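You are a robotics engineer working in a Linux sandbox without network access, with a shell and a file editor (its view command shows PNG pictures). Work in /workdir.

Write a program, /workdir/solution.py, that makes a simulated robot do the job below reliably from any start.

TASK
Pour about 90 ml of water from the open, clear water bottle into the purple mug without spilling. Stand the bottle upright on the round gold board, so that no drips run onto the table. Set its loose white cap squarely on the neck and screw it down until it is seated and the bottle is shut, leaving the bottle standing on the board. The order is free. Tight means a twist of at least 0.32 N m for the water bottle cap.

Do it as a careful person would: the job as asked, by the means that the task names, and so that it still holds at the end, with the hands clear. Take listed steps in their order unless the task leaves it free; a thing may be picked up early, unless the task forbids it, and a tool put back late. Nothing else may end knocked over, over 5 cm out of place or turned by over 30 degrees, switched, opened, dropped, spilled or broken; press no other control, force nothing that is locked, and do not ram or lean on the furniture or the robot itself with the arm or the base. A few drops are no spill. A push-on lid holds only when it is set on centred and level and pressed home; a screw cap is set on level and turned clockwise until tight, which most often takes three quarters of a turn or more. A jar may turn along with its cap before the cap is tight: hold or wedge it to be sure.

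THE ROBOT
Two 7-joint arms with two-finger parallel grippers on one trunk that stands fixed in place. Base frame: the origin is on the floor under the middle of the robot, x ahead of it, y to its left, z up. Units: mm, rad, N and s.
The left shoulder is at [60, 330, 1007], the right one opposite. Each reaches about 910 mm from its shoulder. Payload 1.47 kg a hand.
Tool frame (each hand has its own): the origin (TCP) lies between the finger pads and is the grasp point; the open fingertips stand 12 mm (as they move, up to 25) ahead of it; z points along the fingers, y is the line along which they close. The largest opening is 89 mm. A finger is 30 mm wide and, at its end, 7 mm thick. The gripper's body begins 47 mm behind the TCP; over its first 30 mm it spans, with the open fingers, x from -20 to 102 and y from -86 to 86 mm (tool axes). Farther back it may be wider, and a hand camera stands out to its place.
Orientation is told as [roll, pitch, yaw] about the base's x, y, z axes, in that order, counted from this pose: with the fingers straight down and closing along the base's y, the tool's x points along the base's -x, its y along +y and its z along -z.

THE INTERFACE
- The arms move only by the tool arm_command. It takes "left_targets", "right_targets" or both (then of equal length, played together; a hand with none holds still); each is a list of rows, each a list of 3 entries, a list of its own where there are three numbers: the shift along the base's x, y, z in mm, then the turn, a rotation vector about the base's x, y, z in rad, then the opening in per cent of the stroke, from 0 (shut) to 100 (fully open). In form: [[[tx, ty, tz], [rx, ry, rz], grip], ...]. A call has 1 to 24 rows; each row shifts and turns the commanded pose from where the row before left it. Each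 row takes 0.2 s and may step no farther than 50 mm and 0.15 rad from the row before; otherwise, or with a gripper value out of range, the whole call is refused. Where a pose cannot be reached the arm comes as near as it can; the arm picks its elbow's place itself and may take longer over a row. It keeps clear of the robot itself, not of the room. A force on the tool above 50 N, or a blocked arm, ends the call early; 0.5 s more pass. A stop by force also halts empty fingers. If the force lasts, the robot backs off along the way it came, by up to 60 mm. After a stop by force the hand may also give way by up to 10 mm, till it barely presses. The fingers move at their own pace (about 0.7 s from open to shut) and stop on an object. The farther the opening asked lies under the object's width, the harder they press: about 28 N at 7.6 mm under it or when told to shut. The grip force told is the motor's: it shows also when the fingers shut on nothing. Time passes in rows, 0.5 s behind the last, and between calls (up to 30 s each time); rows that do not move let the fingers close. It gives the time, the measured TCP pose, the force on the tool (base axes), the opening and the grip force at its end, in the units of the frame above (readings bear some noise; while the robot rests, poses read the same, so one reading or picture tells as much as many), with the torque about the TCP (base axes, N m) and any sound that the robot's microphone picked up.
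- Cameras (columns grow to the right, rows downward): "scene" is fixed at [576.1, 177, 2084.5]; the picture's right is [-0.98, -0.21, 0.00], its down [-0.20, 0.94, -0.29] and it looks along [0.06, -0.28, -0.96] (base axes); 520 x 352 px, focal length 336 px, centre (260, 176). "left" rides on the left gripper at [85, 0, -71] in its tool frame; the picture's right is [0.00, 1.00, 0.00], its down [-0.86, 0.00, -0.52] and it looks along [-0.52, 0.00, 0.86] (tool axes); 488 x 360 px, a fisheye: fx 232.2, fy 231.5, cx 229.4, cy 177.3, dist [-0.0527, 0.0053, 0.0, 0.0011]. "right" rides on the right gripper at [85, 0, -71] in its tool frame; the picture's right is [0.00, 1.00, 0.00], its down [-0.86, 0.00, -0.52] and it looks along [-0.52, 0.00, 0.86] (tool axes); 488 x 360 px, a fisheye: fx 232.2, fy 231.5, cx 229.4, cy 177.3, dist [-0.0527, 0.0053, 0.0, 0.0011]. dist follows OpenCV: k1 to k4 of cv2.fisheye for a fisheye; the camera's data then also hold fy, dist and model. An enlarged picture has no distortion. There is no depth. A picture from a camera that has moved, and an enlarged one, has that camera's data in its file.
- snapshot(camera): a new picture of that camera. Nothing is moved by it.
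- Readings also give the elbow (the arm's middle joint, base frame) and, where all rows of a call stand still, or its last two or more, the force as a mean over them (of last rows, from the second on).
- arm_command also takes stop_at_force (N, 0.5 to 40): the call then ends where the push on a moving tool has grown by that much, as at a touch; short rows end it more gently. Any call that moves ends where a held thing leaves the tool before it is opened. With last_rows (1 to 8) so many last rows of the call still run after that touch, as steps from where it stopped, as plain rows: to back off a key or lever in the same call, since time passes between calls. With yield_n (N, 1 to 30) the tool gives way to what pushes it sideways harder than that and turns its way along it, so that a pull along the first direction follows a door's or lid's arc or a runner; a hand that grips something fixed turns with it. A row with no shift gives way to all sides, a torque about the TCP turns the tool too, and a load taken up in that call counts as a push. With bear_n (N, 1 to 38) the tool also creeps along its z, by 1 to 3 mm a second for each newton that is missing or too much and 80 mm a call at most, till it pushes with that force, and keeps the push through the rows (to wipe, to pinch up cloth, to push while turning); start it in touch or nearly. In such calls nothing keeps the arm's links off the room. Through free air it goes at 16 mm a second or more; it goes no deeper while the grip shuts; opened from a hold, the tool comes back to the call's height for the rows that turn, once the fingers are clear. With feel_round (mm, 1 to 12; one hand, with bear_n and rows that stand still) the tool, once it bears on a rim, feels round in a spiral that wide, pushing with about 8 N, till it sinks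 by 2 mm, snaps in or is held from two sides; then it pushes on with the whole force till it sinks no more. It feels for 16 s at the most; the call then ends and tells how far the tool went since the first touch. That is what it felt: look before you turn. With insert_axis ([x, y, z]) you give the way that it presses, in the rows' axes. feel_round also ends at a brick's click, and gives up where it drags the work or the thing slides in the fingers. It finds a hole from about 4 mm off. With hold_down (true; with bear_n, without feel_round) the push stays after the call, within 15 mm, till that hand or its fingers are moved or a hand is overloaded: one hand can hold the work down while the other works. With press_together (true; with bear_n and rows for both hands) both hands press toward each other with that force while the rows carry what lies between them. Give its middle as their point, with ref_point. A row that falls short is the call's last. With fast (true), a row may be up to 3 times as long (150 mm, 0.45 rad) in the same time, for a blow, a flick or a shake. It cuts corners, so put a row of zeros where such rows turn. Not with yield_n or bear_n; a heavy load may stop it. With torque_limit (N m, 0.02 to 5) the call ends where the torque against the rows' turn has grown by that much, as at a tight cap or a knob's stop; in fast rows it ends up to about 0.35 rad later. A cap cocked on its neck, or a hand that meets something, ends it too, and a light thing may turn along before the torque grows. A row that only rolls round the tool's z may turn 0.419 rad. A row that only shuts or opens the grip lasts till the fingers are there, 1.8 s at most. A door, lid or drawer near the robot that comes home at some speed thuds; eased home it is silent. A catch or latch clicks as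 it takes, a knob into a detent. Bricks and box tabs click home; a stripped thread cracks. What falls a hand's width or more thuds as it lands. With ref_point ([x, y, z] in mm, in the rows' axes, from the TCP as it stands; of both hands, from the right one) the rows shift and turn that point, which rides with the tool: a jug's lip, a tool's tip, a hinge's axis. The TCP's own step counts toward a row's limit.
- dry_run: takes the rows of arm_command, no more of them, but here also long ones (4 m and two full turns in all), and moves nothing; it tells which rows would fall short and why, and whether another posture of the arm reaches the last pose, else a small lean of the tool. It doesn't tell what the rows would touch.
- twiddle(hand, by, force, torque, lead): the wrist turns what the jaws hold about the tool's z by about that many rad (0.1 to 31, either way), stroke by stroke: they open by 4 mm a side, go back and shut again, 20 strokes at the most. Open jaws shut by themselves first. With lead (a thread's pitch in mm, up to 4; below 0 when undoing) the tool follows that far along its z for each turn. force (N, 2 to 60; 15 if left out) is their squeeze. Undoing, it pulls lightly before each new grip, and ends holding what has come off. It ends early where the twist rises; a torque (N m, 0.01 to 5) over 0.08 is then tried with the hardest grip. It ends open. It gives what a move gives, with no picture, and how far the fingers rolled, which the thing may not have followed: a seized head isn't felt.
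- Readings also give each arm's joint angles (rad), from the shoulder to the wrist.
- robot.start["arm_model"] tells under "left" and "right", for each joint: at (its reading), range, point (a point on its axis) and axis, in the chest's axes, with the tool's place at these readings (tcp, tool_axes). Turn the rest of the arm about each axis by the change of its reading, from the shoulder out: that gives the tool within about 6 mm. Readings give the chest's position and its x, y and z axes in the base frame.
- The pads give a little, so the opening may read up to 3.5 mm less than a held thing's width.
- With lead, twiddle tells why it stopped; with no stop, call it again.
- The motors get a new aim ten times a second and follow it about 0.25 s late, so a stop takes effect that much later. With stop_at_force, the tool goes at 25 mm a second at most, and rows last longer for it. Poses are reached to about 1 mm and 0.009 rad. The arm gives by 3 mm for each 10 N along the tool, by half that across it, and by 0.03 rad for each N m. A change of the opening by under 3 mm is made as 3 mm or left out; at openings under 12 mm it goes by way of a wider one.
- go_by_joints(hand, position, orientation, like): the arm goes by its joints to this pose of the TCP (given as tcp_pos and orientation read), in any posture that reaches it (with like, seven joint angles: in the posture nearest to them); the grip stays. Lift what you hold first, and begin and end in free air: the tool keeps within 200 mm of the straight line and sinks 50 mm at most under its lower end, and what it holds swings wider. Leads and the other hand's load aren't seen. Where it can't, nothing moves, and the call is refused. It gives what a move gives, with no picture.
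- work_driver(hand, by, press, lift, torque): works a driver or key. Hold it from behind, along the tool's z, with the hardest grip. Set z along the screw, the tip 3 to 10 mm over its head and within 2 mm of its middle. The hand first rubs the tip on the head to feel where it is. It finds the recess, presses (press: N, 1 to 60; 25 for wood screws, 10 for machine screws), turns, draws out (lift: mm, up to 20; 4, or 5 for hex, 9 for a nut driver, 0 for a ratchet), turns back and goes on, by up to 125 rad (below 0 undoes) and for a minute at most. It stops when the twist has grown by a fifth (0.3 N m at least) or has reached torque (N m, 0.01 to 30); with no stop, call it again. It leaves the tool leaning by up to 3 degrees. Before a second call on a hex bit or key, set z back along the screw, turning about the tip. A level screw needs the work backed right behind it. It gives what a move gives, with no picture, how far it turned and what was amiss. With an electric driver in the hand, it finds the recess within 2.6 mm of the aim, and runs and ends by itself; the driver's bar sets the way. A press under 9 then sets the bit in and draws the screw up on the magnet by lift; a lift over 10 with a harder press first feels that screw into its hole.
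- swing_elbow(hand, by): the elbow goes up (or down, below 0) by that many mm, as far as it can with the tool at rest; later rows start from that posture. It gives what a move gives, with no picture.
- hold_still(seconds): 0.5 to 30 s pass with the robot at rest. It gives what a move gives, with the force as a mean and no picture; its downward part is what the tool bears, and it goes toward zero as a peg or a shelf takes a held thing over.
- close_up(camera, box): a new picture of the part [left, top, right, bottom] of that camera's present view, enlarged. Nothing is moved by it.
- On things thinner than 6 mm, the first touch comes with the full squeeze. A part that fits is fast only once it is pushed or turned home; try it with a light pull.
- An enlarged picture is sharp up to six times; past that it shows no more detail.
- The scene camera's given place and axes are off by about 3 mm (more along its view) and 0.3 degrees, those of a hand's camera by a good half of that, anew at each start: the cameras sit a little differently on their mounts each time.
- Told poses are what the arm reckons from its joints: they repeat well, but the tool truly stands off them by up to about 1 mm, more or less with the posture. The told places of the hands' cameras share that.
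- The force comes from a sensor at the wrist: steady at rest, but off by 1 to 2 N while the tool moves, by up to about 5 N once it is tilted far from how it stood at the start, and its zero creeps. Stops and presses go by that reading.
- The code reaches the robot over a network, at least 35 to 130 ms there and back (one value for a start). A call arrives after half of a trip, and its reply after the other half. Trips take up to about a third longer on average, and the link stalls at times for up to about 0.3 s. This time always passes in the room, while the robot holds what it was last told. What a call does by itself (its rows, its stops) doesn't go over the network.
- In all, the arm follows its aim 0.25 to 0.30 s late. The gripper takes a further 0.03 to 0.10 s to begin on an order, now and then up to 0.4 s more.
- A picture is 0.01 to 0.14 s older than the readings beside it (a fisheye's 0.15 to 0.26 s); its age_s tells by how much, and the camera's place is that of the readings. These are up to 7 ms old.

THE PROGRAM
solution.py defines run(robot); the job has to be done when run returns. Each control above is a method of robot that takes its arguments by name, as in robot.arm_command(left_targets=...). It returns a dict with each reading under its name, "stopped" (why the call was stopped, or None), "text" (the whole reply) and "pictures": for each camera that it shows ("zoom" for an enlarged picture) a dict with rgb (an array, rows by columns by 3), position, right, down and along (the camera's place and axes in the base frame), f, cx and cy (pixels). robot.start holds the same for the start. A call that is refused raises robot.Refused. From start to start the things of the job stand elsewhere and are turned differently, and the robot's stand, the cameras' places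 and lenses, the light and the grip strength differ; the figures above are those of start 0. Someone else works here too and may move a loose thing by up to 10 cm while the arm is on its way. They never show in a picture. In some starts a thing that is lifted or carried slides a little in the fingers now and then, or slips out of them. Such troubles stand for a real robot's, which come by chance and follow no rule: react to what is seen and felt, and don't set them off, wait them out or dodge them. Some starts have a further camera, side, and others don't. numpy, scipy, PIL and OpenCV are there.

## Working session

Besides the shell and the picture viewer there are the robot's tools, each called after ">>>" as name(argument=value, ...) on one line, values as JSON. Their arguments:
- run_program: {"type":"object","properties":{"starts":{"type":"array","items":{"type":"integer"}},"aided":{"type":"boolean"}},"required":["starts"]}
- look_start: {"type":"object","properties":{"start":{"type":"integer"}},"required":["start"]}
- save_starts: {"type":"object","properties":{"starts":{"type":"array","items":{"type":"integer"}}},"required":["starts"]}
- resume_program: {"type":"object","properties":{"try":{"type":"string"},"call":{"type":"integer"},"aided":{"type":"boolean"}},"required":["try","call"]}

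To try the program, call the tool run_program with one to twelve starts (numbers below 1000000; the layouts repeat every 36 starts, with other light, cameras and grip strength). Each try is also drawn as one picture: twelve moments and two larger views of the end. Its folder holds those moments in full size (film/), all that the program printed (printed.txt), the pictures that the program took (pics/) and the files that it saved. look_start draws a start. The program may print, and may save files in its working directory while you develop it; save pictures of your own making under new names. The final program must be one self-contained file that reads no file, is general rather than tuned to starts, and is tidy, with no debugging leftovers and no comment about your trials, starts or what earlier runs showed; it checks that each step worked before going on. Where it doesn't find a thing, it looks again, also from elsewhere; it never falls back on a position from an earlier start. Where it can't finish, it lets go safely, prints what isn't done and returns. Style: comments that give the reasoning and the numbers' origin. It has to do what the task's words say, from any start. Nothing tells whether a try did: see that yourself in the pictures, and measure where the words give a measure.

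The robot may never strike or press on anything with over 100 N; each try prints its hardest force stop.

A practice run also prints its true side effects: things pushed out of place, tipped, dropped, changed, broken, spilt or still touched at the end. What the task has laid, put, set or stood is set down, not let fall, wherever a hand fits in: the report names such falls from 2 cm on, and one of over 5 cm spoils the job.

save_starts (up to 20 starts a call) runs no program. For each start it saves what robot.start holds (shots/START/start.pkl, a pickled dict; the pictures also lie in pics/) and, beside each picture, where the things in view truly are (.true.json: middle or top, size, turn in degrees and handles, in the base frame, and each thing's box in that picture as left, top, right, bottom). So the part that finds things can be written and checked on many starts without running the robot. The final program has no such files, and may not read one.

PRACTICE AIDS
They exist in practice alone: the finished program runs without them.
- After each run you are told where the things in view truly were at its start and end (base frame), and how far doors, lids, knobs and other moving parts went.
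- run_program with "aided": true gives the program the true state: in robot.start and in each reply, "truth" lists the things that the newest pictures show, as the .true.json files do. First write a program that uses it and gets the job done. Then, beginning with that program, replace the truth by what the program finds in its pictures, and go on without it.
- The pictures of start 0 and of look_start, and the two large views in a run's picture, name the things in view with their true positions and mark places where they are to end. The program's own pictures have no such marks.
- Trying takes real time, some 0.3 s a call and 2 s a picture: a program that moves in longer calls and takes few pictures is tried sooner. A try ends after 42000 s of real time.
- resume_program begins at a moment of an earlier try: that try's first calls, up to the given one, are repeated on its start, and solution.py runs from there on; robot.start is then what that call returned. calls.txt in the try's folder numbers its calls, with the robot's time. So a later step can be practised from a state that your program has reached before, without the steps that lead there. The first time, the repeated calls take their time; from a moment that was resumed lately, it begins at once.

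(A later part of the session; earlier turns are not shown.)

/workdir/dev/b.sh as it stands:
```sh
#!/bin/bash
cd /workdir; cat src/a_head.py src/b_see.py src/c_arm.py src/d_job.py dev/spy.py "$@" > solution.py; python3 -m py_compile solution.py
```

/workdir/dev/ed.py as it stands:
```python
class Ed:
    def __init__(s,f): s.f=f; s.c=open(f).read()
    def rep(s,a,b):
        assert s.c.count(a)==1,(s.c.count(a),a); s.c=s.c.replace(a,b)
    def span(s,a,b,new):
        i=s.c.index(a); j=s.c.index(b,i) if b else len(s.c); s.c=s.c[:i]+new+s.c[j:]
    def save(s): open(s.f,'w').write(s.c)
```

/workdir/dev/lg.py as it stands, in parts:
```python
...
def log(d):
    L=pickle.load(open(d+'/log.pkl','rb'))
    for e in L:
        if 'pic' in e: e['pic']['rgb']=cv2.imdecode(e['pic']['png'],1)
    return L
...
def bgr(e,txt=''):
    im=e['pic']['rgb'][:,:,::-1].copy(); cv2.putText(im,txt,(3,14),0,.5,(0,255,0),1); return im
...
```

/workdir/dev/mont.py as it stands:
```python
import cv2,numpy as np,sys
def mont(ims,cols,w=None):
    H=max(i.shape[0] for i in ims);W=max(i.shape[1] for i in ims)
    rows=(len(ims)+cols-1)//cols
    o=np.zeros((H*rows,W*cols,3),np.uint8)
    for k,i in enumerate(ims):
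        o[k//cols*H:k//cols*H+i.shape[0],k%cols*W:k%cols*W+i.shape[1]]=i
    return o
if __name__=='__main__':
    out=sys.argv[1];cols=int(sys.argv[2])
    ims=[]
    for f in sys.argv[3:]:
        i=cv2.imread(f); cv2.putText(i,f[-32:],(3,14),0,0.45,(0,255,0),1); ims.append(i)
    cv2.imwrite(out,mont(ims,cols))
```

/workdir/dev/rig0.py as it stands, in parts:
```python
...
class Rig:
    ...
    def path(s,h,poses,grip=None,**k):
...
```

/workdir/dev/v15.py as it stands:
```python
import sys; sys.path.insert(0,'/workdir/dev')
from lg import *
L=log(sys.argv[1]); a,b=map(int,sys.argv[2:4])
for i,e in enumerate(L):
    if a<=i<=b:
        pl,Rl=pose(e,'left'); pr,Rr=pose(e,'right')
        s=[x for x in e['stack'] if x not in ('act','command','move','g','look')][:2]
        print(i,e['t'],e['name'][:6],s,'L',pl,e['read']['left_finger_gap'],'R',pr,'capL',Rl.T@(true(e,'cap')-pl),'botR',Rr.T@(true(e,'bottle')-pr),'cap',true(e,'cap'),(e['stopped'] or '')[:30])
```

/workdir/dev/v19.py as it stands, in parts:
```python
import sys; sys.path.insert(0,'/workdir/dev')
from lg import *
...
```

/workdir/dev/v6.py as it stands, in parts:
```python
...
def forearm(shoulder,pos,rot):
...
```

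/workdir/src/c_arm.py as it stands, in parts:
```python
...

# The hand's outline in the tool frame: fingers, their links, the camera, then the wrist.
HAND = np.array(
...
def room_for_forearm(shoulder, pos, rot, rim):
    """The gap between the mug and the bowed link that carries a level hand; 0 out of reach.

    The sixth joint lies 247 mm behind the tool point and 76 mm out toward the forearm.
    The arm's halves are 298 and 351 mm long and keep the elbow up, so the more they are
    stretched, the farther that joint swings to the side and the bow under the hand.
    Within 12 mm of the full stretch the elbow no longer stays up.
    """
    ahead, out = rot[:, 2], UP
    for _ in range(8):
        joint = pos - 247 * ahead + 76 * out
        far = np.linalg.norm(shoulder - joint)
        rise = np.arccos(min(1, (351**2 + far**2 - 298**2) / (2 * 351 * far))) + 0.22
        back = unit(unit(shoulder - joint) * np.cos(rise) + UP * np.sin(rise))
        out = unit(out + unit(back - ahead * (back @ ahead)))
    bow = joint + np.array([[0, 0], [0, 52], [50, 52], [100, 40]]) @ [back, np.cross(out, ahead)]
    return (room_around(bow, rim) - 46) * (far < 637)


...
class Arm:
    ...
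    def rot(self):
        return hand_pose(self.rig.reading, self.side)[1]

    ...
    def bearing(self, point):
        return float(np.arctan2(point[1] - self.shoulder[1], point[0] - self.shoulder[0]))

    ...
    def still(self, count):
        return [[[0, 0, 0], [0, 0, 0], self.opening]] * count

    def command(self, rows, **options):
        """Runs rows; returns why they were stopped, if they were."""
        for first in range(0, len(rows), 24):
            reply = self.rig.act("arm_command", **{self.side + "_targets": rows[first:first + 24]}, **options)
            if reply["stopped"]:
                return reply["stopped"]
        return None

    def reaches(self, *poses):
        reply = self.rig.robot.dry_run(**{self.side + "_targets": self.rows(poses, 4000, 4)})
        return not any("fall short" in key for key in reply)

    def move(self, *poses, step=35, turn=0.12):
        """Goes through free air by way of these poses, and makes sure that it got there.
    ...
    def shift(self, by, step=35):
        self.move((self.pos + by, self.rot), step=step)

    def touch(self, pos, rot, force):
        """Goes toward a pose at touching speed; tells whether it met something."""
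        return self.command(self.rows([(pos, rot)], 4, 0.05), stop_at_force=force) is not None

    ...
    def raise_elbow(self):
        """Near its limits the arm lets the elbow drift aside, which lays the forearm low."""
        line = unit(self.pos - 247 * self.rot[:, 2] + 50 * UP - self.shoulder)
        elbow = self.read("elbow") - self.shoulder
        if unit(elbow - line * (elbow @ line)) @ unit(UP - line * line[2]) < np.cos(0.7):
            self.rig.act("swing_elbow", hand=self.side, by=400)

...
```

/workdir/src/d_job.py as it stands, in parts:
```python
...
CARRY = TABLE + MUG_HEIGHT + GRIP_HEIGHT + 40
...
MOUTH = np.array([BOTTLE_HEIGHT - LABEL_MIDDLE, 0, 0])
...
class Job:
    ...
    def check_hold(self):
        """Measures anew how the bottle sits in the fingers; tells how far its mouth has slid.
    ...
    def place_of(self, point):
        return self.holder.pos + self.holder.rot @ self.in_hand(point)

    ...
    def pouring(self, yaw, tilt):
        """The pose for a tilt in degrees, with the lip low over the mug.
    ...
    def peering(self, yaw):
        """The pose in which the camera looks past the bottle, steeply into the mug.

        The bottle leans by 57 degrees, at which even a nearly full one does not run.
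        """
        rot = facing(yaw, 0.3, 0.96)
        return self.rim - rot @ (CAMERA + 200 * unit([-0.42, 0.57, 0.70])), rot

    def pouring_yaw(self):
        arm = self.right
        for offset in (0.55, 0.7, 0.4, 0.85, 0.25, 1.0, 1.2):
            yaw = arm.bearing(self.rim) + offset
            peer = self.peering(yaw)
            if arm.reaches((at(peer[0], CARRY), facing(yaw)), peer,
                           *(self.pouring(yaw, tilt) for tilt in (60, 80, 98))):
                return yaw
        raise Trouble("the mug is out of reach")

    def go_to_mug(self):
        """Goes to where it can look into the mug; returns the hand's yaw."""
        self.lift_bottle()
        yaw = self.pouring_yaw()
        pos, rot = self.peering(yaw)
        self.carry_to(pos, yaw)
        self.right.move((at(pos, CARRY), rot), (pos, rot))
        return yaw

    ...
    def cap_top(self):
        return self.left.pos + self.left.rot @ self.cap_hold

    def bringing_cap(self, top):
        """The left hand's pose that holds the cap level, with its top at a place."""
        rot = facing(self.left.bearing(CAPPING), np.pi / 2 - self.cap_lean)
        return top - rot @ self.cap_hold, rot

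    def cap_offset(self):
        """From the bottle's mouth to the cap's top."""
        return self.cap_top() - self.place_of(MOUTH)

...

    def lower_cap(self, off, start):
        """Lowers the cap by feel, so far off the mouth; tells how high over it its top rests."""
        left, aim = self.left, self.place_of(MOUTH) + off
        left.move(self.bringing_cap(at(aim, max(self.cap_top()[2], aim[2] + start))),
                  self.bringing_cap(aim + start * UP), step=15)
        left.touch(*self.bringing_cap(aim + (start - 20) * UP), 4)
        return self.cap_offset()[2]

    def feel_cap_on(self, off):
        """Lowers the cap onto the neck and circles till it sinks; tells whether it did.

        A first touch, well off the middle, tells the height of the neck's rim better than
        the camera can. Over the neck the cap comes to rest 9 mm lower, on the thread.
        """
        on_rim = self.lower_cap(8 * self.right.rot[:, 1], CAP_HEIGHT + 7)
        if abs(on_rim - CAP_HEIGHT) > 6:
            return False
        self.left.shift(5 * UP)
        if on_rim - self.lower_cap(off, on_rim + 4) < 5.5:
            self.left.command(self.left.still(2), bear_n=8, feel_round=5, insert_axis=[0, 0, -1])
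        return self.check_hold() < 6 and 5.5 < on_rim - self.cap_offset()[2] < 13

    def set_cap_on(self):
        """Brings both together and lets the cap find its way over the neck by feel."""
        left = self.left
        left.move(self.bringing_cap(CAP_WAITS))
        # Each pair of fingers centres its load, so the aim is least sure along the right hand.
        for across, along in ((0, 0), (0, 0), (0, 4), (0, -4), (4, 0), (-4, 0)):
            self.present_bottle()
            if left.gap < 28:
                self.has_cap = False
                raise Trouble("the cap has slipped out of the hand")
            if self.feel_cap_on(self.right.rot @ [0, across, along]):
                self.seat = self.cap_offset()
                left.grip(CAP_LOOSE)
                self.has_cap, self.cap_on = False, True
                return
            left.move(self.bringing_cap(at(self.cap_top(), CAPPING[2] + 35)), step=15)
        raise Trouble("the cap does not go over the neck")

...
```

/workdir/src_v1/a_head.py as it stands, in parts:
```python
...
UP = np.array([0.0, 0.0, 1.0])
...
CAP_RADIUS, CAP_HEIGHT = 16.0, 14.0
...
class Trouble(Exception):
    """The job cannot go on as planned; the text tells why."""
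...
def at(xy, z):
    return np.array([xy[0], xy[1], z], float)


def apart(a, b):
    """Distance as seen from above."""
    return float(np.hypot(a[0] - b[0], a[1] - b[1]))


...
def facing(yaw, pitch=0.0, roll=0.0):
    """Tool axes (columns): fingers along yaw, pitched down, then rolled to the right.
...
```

```bash
cd /workdir; cat > /tmp/e1.py <<'E'
import sys; sys.path.insert(0,'/workdir/dev')
from ed import Ed
e=Ed('src/d_job.py')
e.span("    def pouring_yaw(self):","    def go_to_mug(self):",'''    def pouring_yaw(self):
        """A direction for pouring in which the arm is not folded tight.

        With the wrist within 200 mm of the shoulder, the elbow is pushed aside.
        """
        arm = self.right
        for offset in (0.55, 0.7, 0.4, 0.85, 0.25, 1.0, 1.2, 1.4):
            yaw = arm.bearing(self.rim) + offset
            way = [self.peering(yaw)] + [self.pouring(yaw, tilt) for tilt in (60, 80, 98)]
            if (all(apart(pos - WRIST * rot[:, 2], arm.shoulder) > 200 for pos, rot in way)
                    and arm.reaches((at(way[0][0], CARRY), facing(yaw)), *way)):
                return yaw
        raise Trouble("the mug is out of reach")

''')
e.span("    def lower_cap(self, off, start):","    def set_cap_on(self):",'''    def lower_cap(self, off, start):
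        """Lowers the cap by feel, so far off the mouth; tells how high over it its top rests."""
        left, aim = self.left, self.place_of(MOUTH) + off
        left.move(self.bringing_cap(at(aim, max(self.cap_top()[2], aim[2] + start))),
                  self.bringing_cap(aim + start * UP), step=15)
        left.touch(*self.bringing_cap(aim + (start - 24) * UP), 4)
        return self.cap_offset()[2]

    def feel_cap_on(self, off):
        """Lowers the cap onto the neck and circles till it sinks; tells whether it did.

        A first touch, too far off the middle to go in, tells the height of the neck's rim.
        The camera gives that within 2 mm; any more is the cap having slid in the fingers.
        Over the neck the cap comes to rest 9 mm lower, on the thread.
        """
        error = self.lower_cap(12 * self.right.rot[:, 1], CAP_HEIGHT + 10) - CAP_HEIGHT
        self.left.shift(5 * UP)
        if abs(error) > 12:
            return False
        on_rim = CAP_HEIGHT + np.clip(error, -2, 2)
        self.cap_hold += (CAP_HEIGHT + error - on_rim) * -UP @ self.left.rot
        if on_rim - self.lower_cap(off, on_rim + 4) < 5.5:
            self.left.command(self.left.still(2), bear_n=8, feel_round=5, insert_axis=[0, 0, -1])
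        return self.check_hold() < 6 and 5.5 < on_rim - self.cap_offset()[2] < 13

''')
e.save()
e=Ed('src/c_arm.py')
e.rep("""# The hand's outline""","""WRIST = 247.0  # how far the sixth joint lies behind the tool point

# The hand's outline""")
e.rep("""    The sixth joint lies 247 mm behind the tool point and 76 mm out toward the forearm.
""","""    The sixth joint lies 76 mm off the tool's axis, on the side toward the forearm.
""")
e.rep("pos - 247 * ahead","pos - WRIST * ahead")
e.rep("self.pos - 247 * self.rot","self.pos - WRIST * self.rot")
e.save()
E
python3 /tmp/e1.py; dev/b.sh dev/x5.py
```

```text
(no output)
```

```bash
cd /workdir; cat > /tmp/e1.py <<'E'
import sys; sys.path.insert(0,'/workdir/dev')
from ed import Ed
e=Ed('src/d_job.py')
e.span("        error = self.lower_cap(12","        if on_rim - self.lower_cap(off",'''        felt = self.lower_cap(12 * self.right.rot[:, 1], CAP_HEIGHT + 10)
        self.left.shift(5 * UP)
        if abs(felt - CAP_HEIGHT) > 12:
            return False
        on_rim = np.clip(felt, CAP_HEIGHT - 2, CAP_HEIGHT + 2)
        self.cap_hold += self.left.rot.T @ UP * (on_rim - felt)
''')
e.save()
E
python3 /tmp/e1.py; dev/b.sh dev/x5.py
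```

```text
(no output)
```

>>> run_program(starts=[15,12,0,1,2,4,6,16,17,18,19,21], aided=true)

```text
start 15: the program ran to its end; ended at 211 s after 134 calls; force stops 0; side effects: none; picture: runs/021_start15/film.png
truly, at the start (base frame, mm): water bottle middle [699.0, 218.0, 1006.0], turned 58.0 degrees; purple mug middle [473.0, -173.0, 946.0], turned 71.0 degrees; gold cake board middle [901.0, -58.0, 901.0], turned -78.0 degrees; water bottle cap middle [538.0, -68.0, 907.0], turned 0.0 degrees
truly, at the end (base frame, mm): water bottle middle [905.0, -59.0, 1009.0], turned 44.0 degrees; purple mug middle [473.0, -173.0, 946.0], turned 71.0 degrees; gold cake board middle [901.0, -58.0, 901.0], turned -79.0 degrees; water bottle cap middle [905.0, -59.0, 1110.0], turned 11.0 degrees; shaker lid middle [285.0, 830.0, 1093.0], turned 0.0 degrees
truly, parts that move: gas lighter trigger slides from 0 (shut) to 6 (open) mm: -0 at the start, -0 to -0 on the way, -0 at the end
W 0 27 78 90 RENEW | S 11.5 4.0 [ 4.   0.8 -0.4]ok | tw 4.59 | H [11.6  1.9 -1.5] q0.36 e2.0 DONE

start 12: the program ran to its end; ended at 160 s after 100 calls; force stops 0; side effects: none; picture: runs/021_start12/film.png
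truly, at the start (base frame, mm): water bottle middle [525.0, 244.0, 1006.0], turned 48.0 degrees; purple mug middle [865.0, -465.0, 946.0], turned -91.0 degrees; gold cake board middle [724.0, 62.0, 901.0], turned 87.0 degrees; water bottle cap middle [588.0, -118.0, 907.0], turned 0.0 degrees
truly, at the end (base frame, mm): water bottle middle [726.0, 66.0, 1009.0], turned 31.0 degrees; purple mug middle [865.0, -465.0, 946.0], turned -90.0 degrees; gold cake board middle [724.0, 62.0, 901.0], turned 87.0 degrees; water bottle cap middle [726.0, 66.0, 1110.0], turned 99.0 degrees; shaker lid middle [335.0, 780.0, 1093.0], turned 0.0 degrees; shaker cup middle [335.0, 780.0, 1005.0], turned 0.0 degrees
truly, parts that move: gas lighter trigger slides from 0 (shut) to 6 (open) mm: -0 at the start, -0 to -0 on the way, -0 at the end
W 0 41 90 | S 13.4 4.9 [ 4.6 -0.1 -0.6]ok | tw 4.68 | H [ 3.9  1.6 -4.6] q0.62 e1.6 DONE

start 0: the program ran to its end; ended at 654 s after 344 calls; force stops 0; side effects: water bottle/cap tipped; picture: runs/021_start0/film.png
truly, at the start (base frame, mm): water bottle middle [520.0, 235.0, 1006.0], turned -71.0 degrees; purple mug middle [606.0, -446.0, 946.0], turned -161.0 degrees; gold cake board middle [867.0, -63.0, 901.0], turned 20.0 degrees; water bottle cap middle [588.0, -118.0, 907.0], turned 0.0 degrees
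truly, at the end (base frame, mm): water bottle middle [869.0, -67.0, 1009.0], turned -111.0 degrees; purple mug middle [606.0, -446.0, 946.0], turned -161.0 degrees; gold cake board middle [867.0, -63.0, 901.0], turned 20.0 degrees; shaker lid middle [335.0, 780.0, 1093.0], turned 0.0 degrees; shaker cup middle [335.0, 780.0, 1005.0], turned 0.0 degrees
truly, parts that move: gas lighter trigger slides from 0 (shut) to 6 (open) mm: -0 at the start, -0 to -0 on the way, -0 at the end
TROUBLE 66 the left arm was stopped: stopped in row 6 (left hand): the held thing left the tool; the commanded pose is now the measured one
TROUBLE 190 the cap does not go over the neck
TROUBLE 313 the cap does not go over the neck
W 0 19 67 94 | S 13.9 14.0 [13.1  3.1  0.3]NO 13.1 13.7 [13.4 -0.5 -4.6]NO 13.2 13.5 [13.2  0.5 -1.8]NO 13.3 13.4 [13.2 -0.5 -8.8]NO 13.5 13.3 [13.8  5.2  3.9]NO 13.2 13.3 [13.6 -6.8 -3.9]NO 12.7 12.7 [12.4 -2.2 -4.2]NO 13.1 12.8 [12.7  3.4 -4.8]NO 13.0 13.4 [12.8  1.2 -1.1]NO 13.2 12.9 [12.4  1.2 -0.5]NO 12.8 12.8 [12.4  8.3 -2.5]NO 12.3 12.3 [12.6 -1.8 -3.6]NO | tw | H [ 5.7  1.2 -2.3] q0.63 e528.8 ['the cap is not screwed down']

start 1: the program ran to its end; ended at 183 s after 108 calls; force stops 0; side effects: none; picture: runs/021_start1/film.png
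truly, at the start (base frame, mm): water bottle middle [531.0, 107.0, 1006.0], turned 34.0 degrees; purple mug middle [799.0, -344.0, 946.0], turned -171.0 degrees; gold cake board middle [794.0, 57.0, 901.0], turned 174.0 degrees
truly, at the end (base frame, mm): water bottle middle [795.0, 55.0, 1009.0], turned 21.0 degrees; purple mug middle [799.0, -344.0, 946.0], turned -171.0 degrees; gold cake board middle [794.0, 57.0, 901.0], turned 174.0 degrees; water bottle cap middle [795.0, 55.0, 1110.0], turned 91.0 degrees; shaker lid middle [335.0, 780.0, 1093.0], turned 0.0 degrees; shaker cup middle [335.0, 780.0, 1005.0], turned 0.0 degrees
truly, parts that move: gas lighter trigger slides from 0 (shut) to 6 (open) mm: -0 at the start, -0 to -0 on the way, -0 at the end
W 0 25 66 91 | S 14.8 6.3 [ 6.   0.5 -0.5]ok | tw 4.66 | H [14.8  4.3 -0.2] q0.61 e1.5 DONE

start 2: the program ran to its end; ended at 173 s after 109 calls; force stops 0; side effects: none; picture: runs/021_start2/film.png
truly, at the start (base frame, mm): water bottle middle [539.0, 257.0, 1006.0], turned -109.0 degrees; purple mug middle [633.0, -466.0, 946.0], turned 18.0 degrees; gold cake board middle [859.0, -53.0, 901.0], turned -7.0 degrees; water bottle cap middle [588.0, -118.0, 907.0], turned 0.0 degrees
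truly, at the end (base frame, mm): water bottle middle [856.0, -55.0, 1009.0], turned -136.0 degrees; purple mug middle [633.0, -466.0, 946.0], turned 18.0 degrees; gold cake board middle [859.0, -53.0, 901.0], turned -7.0 degrees; water bottle cap middle [856.0, -56.0, 1110.0], turned 92.0 degrees; shaker lid middle [335.0, 780.0, 1093.0], turned 0.0 degrees; shaker cup middle [335.0, 780.0, 1005.0], turned 0.0 degrees
truly, parts that move: gas lighter trigger slides from 0 (shut) to 6 (open) mm: -0 at the start, -0 to -0 on the way, -0 at the end
W 0 22 59 89 | S 14.2 6.1 [ 6.1 -0.   0.4]ok | tw 4.59 | H [14.1  4.1 -0.1] q0.60 e3.0 DONE

start 4: the program ran to its end; ended at 170 s after 108 calls; force stops 0; side effects: none; picture: runs/021_start4/film.png
truly, at the start (base frame, mm): water bottle middle [634.0, 84.0, 1006.0], turned -26.0 degrees; purple mug middle [638.0, -408.0, 946.0], turned -154.0 degrees; gold cake board middle [853.0, -17.0, 901.0], turned 84.0 degrees
truly, at the end (base frame, mm): water bottle middle [851.0, -15.0, 1009.0], turned -39.0 degrees; purple mug middle [638.0, -408.0, 946.0], turned -154.0 degrees; gold cake board middle [853.0, -17.0, 901.0], turned 84.0 degrees; water bottle cap middle [851.0, -15.0, 1110.0], turned 78.0 degrees; shaker lid middle [385.0, 780.0, 1093.0], turned 0.0 degrees; shaker cup middle [385.0, 780.0, 1005.0], turned 0.0 degrees
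truly, parts that move: gas lighter trigger slides from 0 (shut) to 6 (open) mm: -0 at the start, -0 to -0 on the way, -0 at the end
W 0 13 59 88 | S 14.3 5.6 [ 5.  -1.2  0.3]ok | tw 4.61 | H [13.5  7.7 -0.9] q0.65 e2.0 DONE

start 6: the program ran to its end; ended at 177 s after 108 calls; force stops 0; side effects: none; picture: runs/021_start6/film.png
truly, at the start (base frame, mm): water bottle middle [712.0, 257.0, 1006.0], turned 50.0 degrees; purple mug middle [856.0, -502.0, 946.0], turned 21.0 degrees; gold cake board middle [862.0, -56.0, 901.0], turned 90.0 degrees; water bottle cap middle [638.0, -118.0, 907.0], turned 0.0 degrees
truly, at the end (base frame, mm): water bottle middle [864.0, -57.0, 1009.0], turned 23.0 degrees; purple mug middle [856.0, -502.0, 946.0], turned 21.0 degrees; gold cake board middle [862.0, -56.0, 901.0], turned 90.0 degrees; water bottle cap middle [864.0, -57.0, 1110.0], turned 72.0 degrees; shaker lid middle [385.0, 780.0, 1093.0], turned 0.0 degrees; shaker cup middle [385.0, 780.0, 1005.0], turned 0.0 degrees
truly, parts that move: gas lighter trigger slides from 0 (shut) to 6 (open) mm: -0 at the start, -0 to -0 on the way, -0 at the end
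W 0 29 69 91 | S 14.5 5.8 [ 5.5 -0.1 -0.1]ok | tw 4.61 | H [14.5  3.8 -0.4] q0.56 e1.4 DONE

start 16: the program ran to its end; ended at 186 s after 123 calls; force stops 0; side effects: none; picture: runs/021_start16/film.png
truly, at the start (base frame, mm): water bottle middle [623.0, 266.0, 1006.0], turned 84.0 degrees; purple mug middle [837.0, -263.0, 946.0], turned 97.0 degrees; gold cake board middle [741.0, 1.0, 901.0], turned -72.0 degrees; shaker lid middle [285.0, 780.0, 1093.0], turned 0.0 degrees; shaker cup middle [285.0, 780.0, 1005.0], turned 0.0 degrees; red spatula middle [552.0, 796.0, 971.0], turned 0.0 degrees; soap dish middle [325.0, 905.0, 947.0], turned 0.0 degrees; sanitiser spray middle [195.0, 950.0, 1055.0], turned -180.0 degrees; icing tub middle [552.0, 820.0, 952.0], turned 0.0 degrees; water bottle cap middle [538.0, -118.0, 907.0], turned 0.0 degrees; lid middle [708.0, 580.0, 1028.0], turned 0.0 degrees
truly, at the end (base frame, mm): water bottle middle [743.0, 3.0, 1009.0], turned 53.0 degrees; purple mug middle [837.0, -263.0, 946.0], turned 97.0 degrees; gold cake board middle [741.0, 1.0, 901.0], turned -72.0 degrees; water bottle cap middle [743.0, 3.0, 1110.0], turned 97.0 degrees; shaker lid middle [285.0, 780.0, 1093.0], turned 0.0 degrees; shaker cup middle [285.0, 780.0, 1005.0], turned 0.0 degrees
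truly, parts that move: gas lighter trigger slides from 0 (shut) to 6 (open) mm: -0 at the start, -0 to -0 on the way, -0 at the end
W 0 32 77 88 | S 13.0 4.6 [ 5.1 -0.2  0.3]ok | tw 4.61 | H [ 2.1 -0.8 -3.9] q0.57 e2.2 DONE

start 17: the program ran to its end; ended at 47 s after 66 calls; force stops 0; side effects: none; picture: runs/021_start17/film.png
truly, at the start (base frame, mm): water bottle middle [516.0, 255.0, 1006.0], turned -169.0 degrees; purple mug middle [570.0, -384.0, 946.0], turned -103.0 degrees; gold cake board middle [730.0, 7.0, 901.0], turned -6.0 degrees; water bottle cap middle [538.0, -68.0, 907.0], turned 0.0 degrees
truly, at the end (base frame, mm): water bottle middle [516.0, 255.0, 1006.0], turned -169.0 degrees; purple mug middle [570.0, -384.0, 946.0], turned -103.0 degrees; gold cake board middle [730.0, 7.0, 901.0], turned -6.0 degrees; shaker lid middle [285.0, 830.0, 1093.0], turned 0.0 degrees
TROUBLE 19 the bottle is not to be seen
TROUBLE 41 the bottle is not to be seen
TROUBLE 62 the bottle is not to be seen
W | S | tw | ['the mug holds about 0 ml instead of 90', 'the cap is not screwed down', 'the bottle is not on the board']

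start 18: the program ran to its end; ended at 196 s after 117 calls; force stops 0; side effects: none; picture: runs/021_start18/film.png
truly, at the start (base frame, mm): water bottle middle [552.0, -23.0, 1006.0], turned 133.0 degrees; purple mug middle [736.0, -479.0, 946.0], turned 144.0 degrees; gold cake board middle [827.0, -118.0, 901.0], turned -158.0 degrees
truly, at the end (base frame, mm): water bottle middle [824.0, -125.0, 1009.0], turned 118.0 degrees; purple mug middle [736.0, -479.0, 946.0], turned 144.0 degrees; gold cake board middle [827.0, -118.0, 901.0], turned -158.0 degrees; water bottle cap middle [824.0, -125.0, 1110.0], turned 85.0 degrees; shaker lid middle [335.0, 730.0, 1093.0], turned 0.0 degrees; shaker cup middle [335.0, 730.0, 1005.0], turned 0.0 degrees
truly, parts that move: gas lighter trigger slides from 0 (shut) to 6 (open) mm: -0 at the start, -0 to -0 on the way, -0 at the end
W 0 23 67 84 88 | S 14.3 6.0 [6.2 0.  0.3]ok | tw 4.57 | H [14.5  3.8 -0.6] q0.63 e1.8 DONE

start 19: the program ran to its end; ended at 119 s after 135 calls; force stops 0; side effects: water bottle tipped; spilled 126 ml or g; something was spilt; picture: runs/021_start19/film.png
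truly, at the start (base frame, mm): water bottle middle [581.0, 421.0, 1006.0], turned 117.0 degrees; purple mug middle [678.0, -242.0, 946.0], turned 11.0 degrees; gold cake board middle [613.0, 132.0, 901.0], turned 127.0 degrees; water bottle cap middle [588.0, -68.0, 907.0], turned 0.0 degrees
truly, at the end (base frame, mm): water bottle middle [603.0, 434.0, 932.0], turned 145.0 degrees; purple mug middle [678.0, -242.0, 946.0], turned 11.0 degrees; gold cake board middle [613.0, 132.0, 901.0], turned 127.0 degrees; clear cake dome middle [783.0, 472.0, 949.0], turned 0.0 degrees; chocolate cake middle [782.0, 472.0, 934.0], turned 0.0 degrees; black cake base middle [783.0, 472.0, 910.0], turned 0.0 degrees; lid middle [758.0, 630.0, 1028.0], turned 0.0 degrees; vanilla essence bottle middle [758.0, 630.0, 966.0], turned 0.0 degrees; lid middle [820.0, 638.0, 1011.0], turned 0.0 degrees; hand gel bottle middle [820.0, 638.0, 958.0], turned 0.0 degrees; eggshell middle [936.0, 417.0, 918.0], turned 1.0 degrees; eggshell middle [937.0, 464.0, 921.0], turned -2.0 degrees; egg middle [945.0, 514.0, 932.0], turned 0.0 degrees; corn starch sack middle [777.0, 760.0, 1074.0], turned 0.0 degrees; egg middle [983.0, 406.0, 932.0], turned 0.0 degrees; egg middle [989.0, 453.0, 932.0], turned 0.0 degrees
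TROUBLE 48 the left arm does not reach [ 585.   58. 1032.]
While letting go: the left arm does not reach [ 589.   58. 1141.].
TROUBLE 85 the bottle is not to be seen
While letting go: the bottle finds nothing to stand on.
TROUBLE 126 the bottle is not to be seen
While letting go: the bottle finds nothing to stand on.
W | S | tw | H [31.6 14.9  4.1] q0.10 e220.8 ['the mug holds about 0 ml instead of 90', 'the cap is not screwed down', 'the bottle is not on the board']

start 21: the program ran to its end; ended at 178 s after 108 calls; force stops 0; side effects: none; picture: runs/021_start21/film.png
truly, at the start (base frame, mm): water bottle middle [569.0, 246.0, 1006.0], turned -16.0 degrees; purple mug middle [533.0, -474.0, 946.0], turned -168.0 degrees; gold cake board middle [930.0, -143.0, 901.0], turned 167.0 degrees
truly, at the end (base frame, mm): water bottle middle [928.0, -147.0, 1009.0], turned -74.0 degrees; purple mug middle [533.0, -474.0, 946.0], turned -168.0 degrees; gold cake board middle [930.0, -143.0, 901.0], turned 167.0 degrees; water bottle cap middle [928.0, -147.0, 1110.0], turned 76.0 degrees
truly, parts that move: gas lighter trigger slides from 0 (shut) to 6 (open) mm: -0 at the start, -0 to -0 on the way, -0 at the end
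W 0 0 74 91 | S 12.5 4.0 [ 3.8 -0.2  0.3]ok | tw 4.70 | H [ 1.6 -0.5 -2.3] q0.62 e1.4 DONE
```

```bash
cd /workdir; python3 dev/v15.py runs/021_start0 54 70 | cut -c1-260; python3 dev/lg.py runs/021_start19 20 60 | cut -c1-230
```

```text
54 84.0 close_ ['look_closely', 'spot_round'] L [ 340.   469.9 1289.9] 88.7 R [ 535.5 -480.3 1141.2] capL [135.  586.8 437.3] botR [-4.2 -0.2  5.6] cap [ 588. -118.  907.] 
55 84.0 dry_ru ['reaches', 'cap_approach'] L [ 340.   469.9 1289.9] 88.7 R [ 535.5 -480.3 1141.2] capL [135.  586.8 437.3] botR [-4.2 -0.2  5.6] cap [ 588. -118.  907.] 
56 84.0 dry_ru ['reaches', 'cap_approach'] L [ 340.   469.9 1289.9] 88.7 R [ 535.5 -480.3 1141.2] capL [135.  586.8 437.3] botR [-4.2 -0.2  5.6] cap [ 588. -118.  907.] 
57 89.1 arm_co ['grasp_cap', 'take_cap'] L [ 547.1  -88.7 1038.7] 52.7 R [ 535.6 -480.3 1141.3] capL [ 21.5  -3.9 139.3] botR [-4.3 -0.2  5.5] cap [ 588. -118.  907.] 
58 89.1 snapsh ['look_closely', 'cap_is_there'] L [ 547.1  -88.7 1038.7] 52.7 R [ 535.6 -480.3 1141.3] capL [ 21.5  -3.9 139.3] botR [-4.3 -0.2  5.5] cap [ 588. -118.  907.] 
59 89.1 close_ ['look_closely', 'cap_is_there'] L [ 547.1  -88.7 1038.7] 52.7 R [ 535.6 -480.3 1141.3] capL [ 21.5  -3.9 139.3] botR [-4.3 -0.2  5.5] cap [ 588. -118.  907.] 
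60 90.8 arm_co ['grasp_cap', 'take_cap'] L [ 582.5 -114.   959.1] 52.7 R [ 535.7 -480.3 1141.2] capL [-4.3 -0.3 52.4] botR [-4.2 -0.2  5.4] cap [ 588. -118.  907.] 
61 90.8 snapsh ['look_closely', 'cap_is_there'] L [ 582.5 -114.   959.1] 52.7 R [ 535.7 -480.3 1141.2] capL [-4.3 -0.3 52.4] botR [-4.2 -0.2  5.4] cap [ 588. -118.  907.] 
62 90.8 close_ ['look_closely', 'cap_is_there'] L [ 582.5 -114.   959.1] 52.7 R [ 535.7 -480.3 1141.2] capL [-4.3 -0.3 52.4] botR [-4.2 -0.2  5.4] cap [ 588. -118.  907.] 
63 93.0 arm_co ['grasp_cap', 'take_cap'] L [ 586.5 -117.5  928.2] 52.7 R [ 535.6 -480.3 1141.2] capL [-2.9 -0.6 21.1] botR [-4.2 -0.2  5.5] cap [ 588. -118.  907.] 
64 94.2 arm_co ['grip', 'grasp_cap'] L [ 586.5 -117.5  928.4] 31.9 R [ 535.6 -480.3 1141.2] capL [-2.9 -0.6 21.2] botR [-4.2 -0.2  5.5] cap [ 588. -118.  907.] 
65 95.8 arm_co ['grasp_cap', 'take_cap'] L [ 548.4  -84.2 1038.9] 22.0 R [ 535.7 -480.2 1141.2] capL [ 26.5  -5.6 140.6] botR [-4.2 -0.1  5.4] cap [ 594. -116.  907.] stopped in row 6 (left hand): 
66 96.6 arm_co ['grip', 'free_left'] L [ 548.4  -84.3 1038.9] 22.0 R [ 535.6 -480.3 1141.2] capL [ 26.4  -5.7 140.5] botR [-4.2 -0.2  5.5] cap [ 594. -116.  907.] 
67 98.7 arm_co ['park', 'free_left'] L [ 517.7  -58.6 1178. ] 22.0 R [ 535.5 -480.6 1141.3] capL [ 36.4  -6.3 284.9] botR [-4.3 -0.5  5.7] cap [ 594. -116.  907.] 
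68 101.4 go_by_ ['change_posture', 'park'] L [ 341.2  468.6 1289.9] 22.0 R [ 535.5 -480.3 1141.3] capL [142.4 585.1 435.5] botR [-4.3 -0.2  5.6] cap [ 594. -116.  907.] 
69 102.8 arm_co ['lift_bottle', 'lower_onto_board'] L [ 341.1  468.7 1290. ] 22.0 R [ 535.6 -480.3 1141.2] capL [142.5 585.2 435.7] botR [-4.2 -0.2  5.5] cap [ 594. -116.  907.] 
70 102.8 snapsh ['spot_round', 'spot_mug'] L [ 341.1  468.7 1290. ] 22.0 R [ 535.6 -480.3 1141.2] capL [142.5 585.2 435.7] botR [-4.2 -0.2  5.5] cap [ 594. -116.  907.] 
20 13.9 dry_run right reaches<grasp_yaw<bring_bottle_nearer<take_bottle< [ 479.9 -429.8 1260.4] [-0.8 -1.3  0.9] 88.8 B  
21 13.9 dry_run right reaches<grasp_yaw<bring_bottle_nearer<take_bottle< [ 479.9 -429.8 1260.4] [-0.8 -1.3  0.9] 88.8 B  
22 13.9 dry_run right reaches<grasp_yaw<bring_bottle_nearer<take_bottle< [ 479.9 -429.8 1260.4] [-0.8 -1.3  0.9] 88.8 B  
23 13.9 dry_run right reaches<grasp_yaw<bring_bottle_nearer<take_bottle< [ 479.9 -429.8 1260.4] [-0.8 -1.3  0.9] 88.8 B  
24 13.9 dry_run right reaches<grasp_yaw<bring_bottle_nearer<take_bottle< [ 479.9 -429.8 1260.4] [-0.8 -1.3  0.9] 88.8 B  
25 13.9 dry_run right reaches<grasp_yaw<bring_bottle_nearer<take_bottle< [ 479.9 -429.8 1260.4] [-0.8 -1.3  0.9] 88.8 B  
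26 13.9 dry_run right reaches<grasp_yaw<bring_bottle_nearer<take_bottle< [ 479.9 -429.8 1260.4] [-0.8 -1.3  0.9] 88.8 B  
27 18.5 go_by_jo left change_posture<bring_bottle_nearer<take_bottle<do [ 500.1  329.6 1269.5] [ 0.8  0.7 -1.2] 88.8 B  
28 18.5 dry_run left reaches<grasp_yaw<bring_bottle_nearer<take_bottle< [ 500.1  329.6 1269.5] [ 0.8  0.7 -1.2] 88.8 B  
29 18.5 dry_run left reaches<grasp_yaw<<genexpr><bring_bottle_nearer<ta [ 500.1  329.6 1269.5] [ 0.8  0.7 -1.2] 88.8 B  
30 20.5 arm_comm left grasp_bottle<bring_bottle_nearer<take_bottle<do [ 428.1  309.4 1173.9] [ 0.5  0.7 -1.1] 88.8 B  
31 20.5 snapshot left bottle_is_there<grasp_bottle<bring_bottle_nearer<t [ 428.1  309.4 1173.9] [ 0.5  0.7 -1.1] 88.8 B [-167.6   -1.7  189.6] 
32 23.1 arm_comm left grasp_bottle<bring_bottle_nearer<take_bottle<do [ 520.5  377.1 1075.7] [ 0.1  0.8 -1. ] 88.8 B  
33 23.1 snapshot left bottle_is_there<grasp_bottle<bring_bottle_nearer<t [ 520.5  377.1 1075.7] [ 0.1  0.8 -1. ] 88.8 B [-69.7  -0.7  74.8] 
34 25.7 arm_comm left grasp_bottle<bring_bottle_nearer<take_bottle<do [ 578.6  418.9 1009.2] [ 0.2  0.5 -1. ] 88.8 B  
35 25.7 snapshot left bottle_is_there<grasp_bottle<bring_bottle_nearer<t [ 578.6  418.9 1009.2] [ 0.2  0.5 -1. ] 88.8 B [-3.2 -0.3  3.2] 
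36 27.1 arm_comm left close_on_bottle<grasp_bottle<bring_bottle_nearer<t [ 578.   417.9 1010.4] [ 0.3  0.7 -1.1] 88.8 B  
37 28.5 hold_sti right force<close_on_bottle<grasp_bottle<bring_bottle_ne [ 480.4 -430.3 1260.7] [-0.7 -1.4  1.1] 88.8 B  
38 29.7 arm_comm left grip<close_on_bottle<grasp_bottle<bring_bottle_nea [ 577.6  416.8 1010.8] [ 0.   0.9 -0.3] 58.0 B  
39 29.7 snapshot left see_bottle_in_hand<g<close_on_bottle<grasp_bottle< [ 577.6  416.8 1010.8] [ 0.   0.9 -0.3] 58.0 B [-4.8  0.5  6.2] 
40 31.6 arm_comm left shift<close_on_bottle<grasp_bottle<bring_bottle_ne [ 578.5  417.2 1035.3] [ 0.4  0.6 -4.1] 58.0 B  
41 33.0 hold_sti right force<close_on_bottle<grasp_bottle<bring_bottle_ne [ 480.4 -430.3 1260.6] [-0.6 -1.4  1.1] 88.8 B  
42 35.0 arm_comm left lift_bottle<carry_to<bring_bottle_nearer<take_bott [ 578.5  417.3 1141.2] [ 0.5  0.6 -4.2] 57.7 B  
43 38.2 arm_comm left carry_to<bring_bottle_nearer<take_bottle<do [ 584.9   58.9 1141. ] [ 1.7 -0.7 -3.2] 57.1 B  
44 38.2 snapshot left see_bottle_in_hand<g<check_hold<lower_bottle<bring [ 584.9   58.9 1141. ] [ 1.7 -0.7 -3.2] 57.1 B [-41.   -0.2   4.2] 
45 40.5 arm_comm left lower_bottle<bring_bottle_nearer<take_bottle<do [ 585.2   58.1 1051.4] [1.5 0.  2.7] 57.7 B  
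46 40.5 snapshot left see_bottle_in_hand<g<check_hold<lower_bottle<bring [ 585.2   58.1 1051.4] [1.5 0.  2.7] 57.7 B [-41.4  -0.    4.8] 
47 41.9 arm_comm left lower_bottle<bring_bottle_nearer<take_bottle<do [ 589.2   58.1 1050.3] [ 4.1  1.2 22.9] 57.1 B  
48 41.9 dry_run left reaches<grasp_yaw<back_where_it_stood<let_go<_run_ [ 589.2   58.1 1050.3] [ 4.1  1.2 22.9] 57.1 B  
49 43.8 arm_comm left lift_bottle<carry_to<back_where_it_stood<let_go [ 584.6   58.7 1120.4] [ 1.7 -1.1 -3.3] 57.1 B  
50 44.7 go_by_jo right change_posture<park<free_both<let_go [ 480.4 -430.1 1259.5] [-0.7 -1.4  1.1] 88.8 B  
51 46.0 arm_comm right bring_bottle_nearer<take_bottle<do [ 479.6 -429.8 1260.7] [-0.7 -1.3  1.2] 88.8 B  
52 46.0 dry_run right reaches<grasp_yaw<bring_bottle_nearer<take_bottle< [ 479.6 -429.8 1260.7] [-0.7 -1.3  1.2] 88.8 B  
53 46.0 dry_run right reaches<grasp_yaw<bring_bottle_nearer<take_bottle< [ 479.6 -429.8 1260.7] [-0.7 -1.3  1.2] 88.8 B  
54 46.0 dry_run right reaches<grasp_yaw<bring_bottle_nearer<take_bottle< [ 479.6 -429.8 1260.7] [-0.7 -1.3  1.2] 88.8 B  
55 46.0 dry_run right reaches<grasp_yaw<bring_bottle_nearer<take_bottle< [ 479.6 -429.8 1260.7] [-0.7 -1.3  1.2] 88.8 B  
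56 46.0 dry_run right reaches<grasp_yaw<bring_bottle_nearer<take_bottle< [ 479.6 -429.8 1260.7] [-0.7 -1.3  1.2] 88.8 B  
57 46.0 dry_run right reaches<grasp_yaw<bring_bottle_nearer<take_bottle< [ 479.6 -429.8 1260.7] [-0.7 -1.3  1.2] 88.8 B  
58 46.0 dry_run right reaches<grasp_yaw<bring_bottle_nearer<take_bottle< [ 479.6 -429.8 1260.7] [-0.7 -1.3  1.2] 88.8 B  
59 46.0 dry_run right reaches<grasp_yaw<bring_bottle_nearer<take_bottle< [ 479.6 -429.8 1260.7] [-0.7 -1.3  1.2] 88.8 B  
60 46.0 dry_run right reaches<grasp_yaw<bring_bottle_nearer<take_bottle< [ 479.6 -429.8 1260.7] [-0.7 -1.3  1.2] 88.8 B  
```

View /workdir/runs/021_start19/film.png

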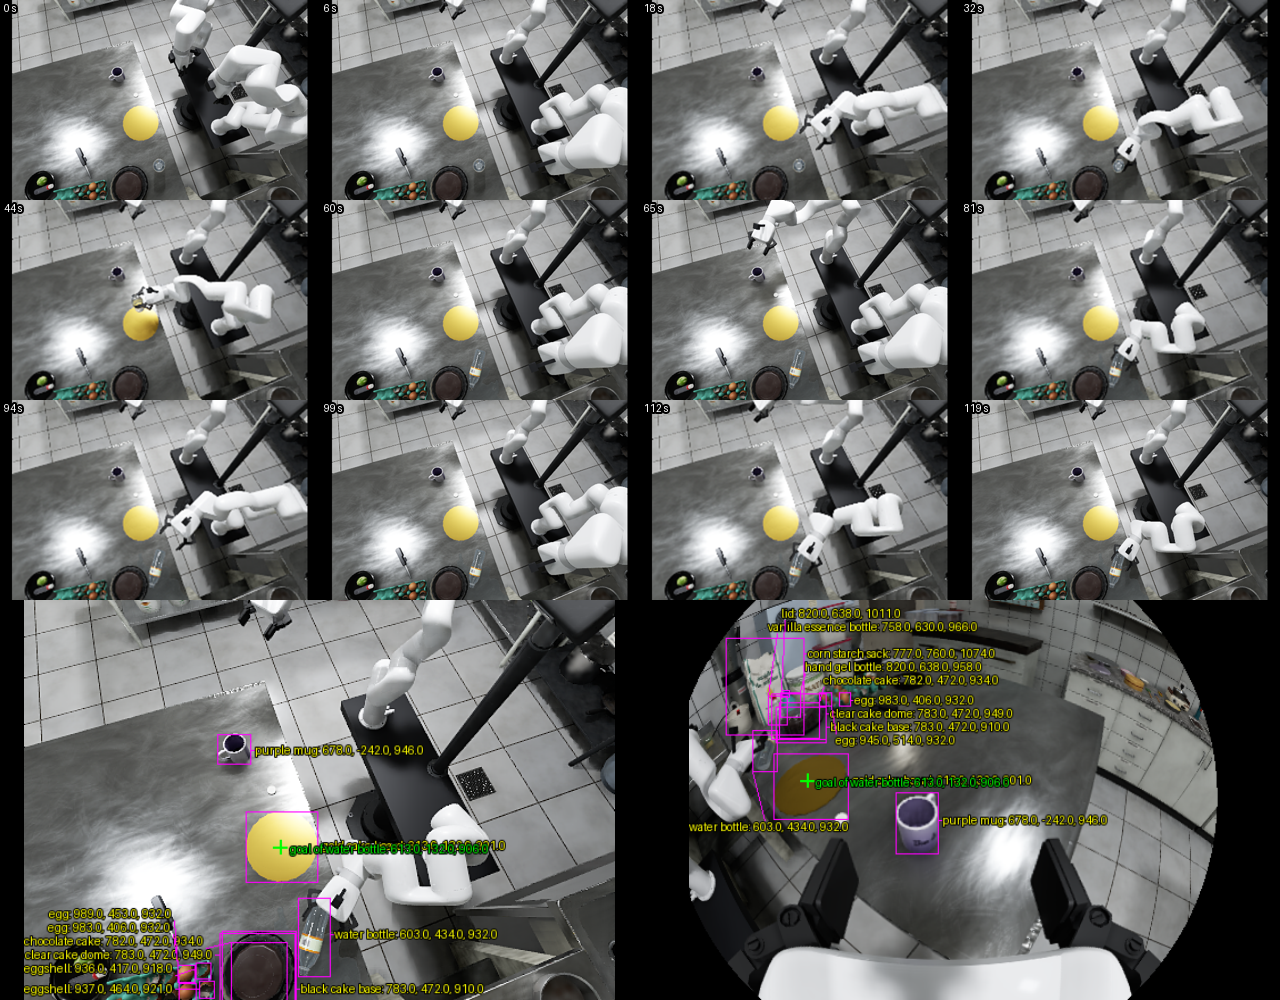

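```bash
cd /workdir; ls -ld --time-style=full-iso solution.py runs/021_start*/log.pkl | awk '{print $7,$9}' | cut -c1-60; python3 dev/lg.py runs/021_start19 60 84 | grep -v dry_run | cut -c1-200
cat > /tmp/m.py <<'E'
import sys; sys.path.insert(0,'/workdir/dev')
from lg import *
ims=[]
L=log('runs/021_start19')
for i in (39,44): ims.append(bgr(L[i],f'19/{i}'))
L=log('runs/021_start17')
for i,e in enumerate(L[:19]):
    if 'pic' in e:
        print(i,e['name'],e['args'],e['stack'][:4])
for i in (2,3): ims.append(bgr(L[i],f'17/{i}'))
ims=[cv2.resize(m,(640,460)) for m in ims]
cv2.imwrite('/tmp/a.png',np.vstack([np.hstack(ims[:2]),np.hstack(ims[2:])]))
E
python3 /tmp/m.py
```

```text
00:47:49.176831040 runs/021_start0/log.pkl
22:40:32.336594917 runs/021_start1/log.pkl
22:23:41.392563660 runs/021_start12/log.pkl
22:43:54.228601160 runs/021_start15/log.pkl
22:37:26.708589178 runs/021_start16/log.pkl
21:42:19.012486908 runs/021_start17/log.pkl
22:44:44.548602715 runs/021_start18/log.pkl
21:50:00.272501169 runs/021_start19/log.pkl
22:38:19.488590810 runs/021_start2/log.pkl
22:37:38.636589547 runs/021_start21/log.pkl
22:37:16.768588871 runs/021_start4/log.pkl
22:40:12.648594309 runs/021_start6/log.pkl
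21:38:43.704480251 solution.py
64 49.6 go_by_jo left change_posture<bring_bottle_nearer<take_bottle<do [ 500.8  329.  1269.8] [ 0.8  0.  -4. ] 57.1 B  
67 52.7 arm_comm left grasp_bottle<bring_bottle_nearer<take_bottle<do [ 426.3  309.6 1173.5] [ 0.3  0.8 -0.8] 88.8 B  
68 52.7 snapshot left bottle_is_there<grasp_bottle<bring_bottle_nearer<t [ 426.3  309.6 1173.5] [ 0.3  0.8 -0.8] 88.8 B [-242.6    1.3  214.9] 
69 54.1 arm_comm left grasp_bottle<bring_bottle_nearer<take_bottle<do [ 426.8  310.2 1173.4] [ 0.   1.2 -1.2] 88.8 B  
70 55.9 arm_comm left bring_bottle_nearer<take_bottle<do [ 499.7  330.4 1270.1] [ 0.6  0.2 -0.8] 88.8 B  
71 60.1 go_by_jo left change_posture<park<bring_bottle_nearer<take_bottl [ 340.   469.5 1290. ] [ 0.5 -0.3 -0.3] 88.8 B  
72 60.1 snapshot right spot_round<spot_bottle<search<g<take_bottle<do [ 479.5 -429.8 1260.8] [-0.7 -1.5  1.1] 88.8 B [-135.3 -640.2  664.3] 
73 60.1 snapshot scene spot_round<spot_bottle<search<g<take_bottle<do [ 479.5 -429.8 1260.8] [-0.7 -1.5  1.1] 88.8 B [-135.3 -640.2  664.3] 
74 60.1 close_up right look_closely<spot_round<spot_bottle<search<g<take_ [ 479.5 -429.8 1260.8] [-0.7 -1.5  1.1] 88.8 B [-135.3 -640.2  664.3] 
75 61.9 arm_comm right search<g<take_bottle<do [ 480.3 -430.2 1259.5] [-0.9 -1.5  1.2] 88.8 B  
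76 61.9 snapshot right spot_round<spot_bottle<search<g<take_bottle<do [ 480.3 -430.2 1259.5] [-0.9 -1.5  1.2] 88.8 B [-135.7 -645.7  658.6] 
77 61.9 snapshot scene spot_round<spot_bottle<search<g<take_bottle<do [ 480.3 -430.2 1259.5] [-0.9 -1.5  1.2] 88.8 B [-135.7 -645.7  658.6] 
78 64.9 arm_comm right search<g<take_bottle<do [ 600.  -199.5 1260.6] [-1.  -1.4  1. ] 88.8 B  
79 64.9 snapshot right spot_round<spot_bottle<search<g<take_bottle<do [ 600.  -199.5 1260.6] [-1.  -1.4  1. ] 88.8 B [-181.1 -440.4  531.6] 
80 64.9 snapshot scene spot_round<spot_bottle<search<g<take_bottle<do [ 600.  -199.5 1260.6] [-1.  -1.4  1. ] 88.8 B [-181.1 -440.4  531.6] 
81 67.9 arm_comm right search<g<take_bottle<do [ 559.8 -450.5 1260.2] [-0.6 -1.4  1.1] 88.8 B  
82 67.9 snapshot right spot_round<spot_bottle<search<g<take_bottle<do [ 559.8 -450.5 1260.2] [-0.6 -1.4  1.1] 88.8 B [-201.8 -868.1  312.4] 
83 67.9 snapshot scene spot_round<spot_bottle<search<g<take_bottle<do [ 559.8 -450.5 1260.2] [-0.6 -1.4  1.1] 88.8 B [-201.8 -868.1  312.4] 
84 67.9 close_up right look_closely<spot_round<spot_bottle<search<g<take_ [ 559.8 -450.5 1260.2] [-0.6 -1.4  1.1] 88.8 B [-201.8 -868.1  312.4] 
2 snapshot {'camera': 'right'} ['look', '<genexpr>', 'spot_board', 'search']
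3 snapshot {'camera': 'scene'} ['look', '<genexpr>', 'spot_board', 'search']
4 close_up {'camera': 'right', 'box': [195, 220, 277, 301]} ['look_closely', 'spot_round', 'spot_mug', 'search']
5 close_up {'camera': 'right', 'box': [96, 182, 156, 242]} ['look_closely', 'spot_round', 'spot_cap', 'search']
6 close_up {'camera': 'scene', 'box': [122, 69, 182, 129]} ['look_closely', 'spot_round', 'spot_bottle', 'search']
7 close_up {'camera': 'right', 'box': [111, 46, 171, 106]} ['look_closely', 'spot_round', 'spot_bottle', 'search']
9 snapshot {'camera': 'right'} ['look', 'spot_round', 'spot_bottle', 'search']
10 snapshot {'camera': 'scene'} ['look', 'spot_round', 'spot_bottle', 'search']
11 close_up {'camera': 'right', 'box': [109, 47, 169, 107]} ['look_closely', 'spot_round', 'spot_bottle', 'search']
13 snapshot {'camera': 'right'} ['look', 'spot_round', 'spot_bottle', 'search']
14 snapshot {'camera': 'scene'} ['look', 'spot_round', 'spot_bottle', 'search']
15 close_up {'camera': 'scene', 'box': [122, 69, 182, 129]} ['look_closely', 'spot_round', 'spot_bottle', 'search']
17 snapshot {'camera': 'right'} ['look', 'spot_round', 'spot_bottle', 'search']
18 snapshot {'camera': 'scene'} ['look', 'spot_round', 'spot_bottle', 'search']
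```

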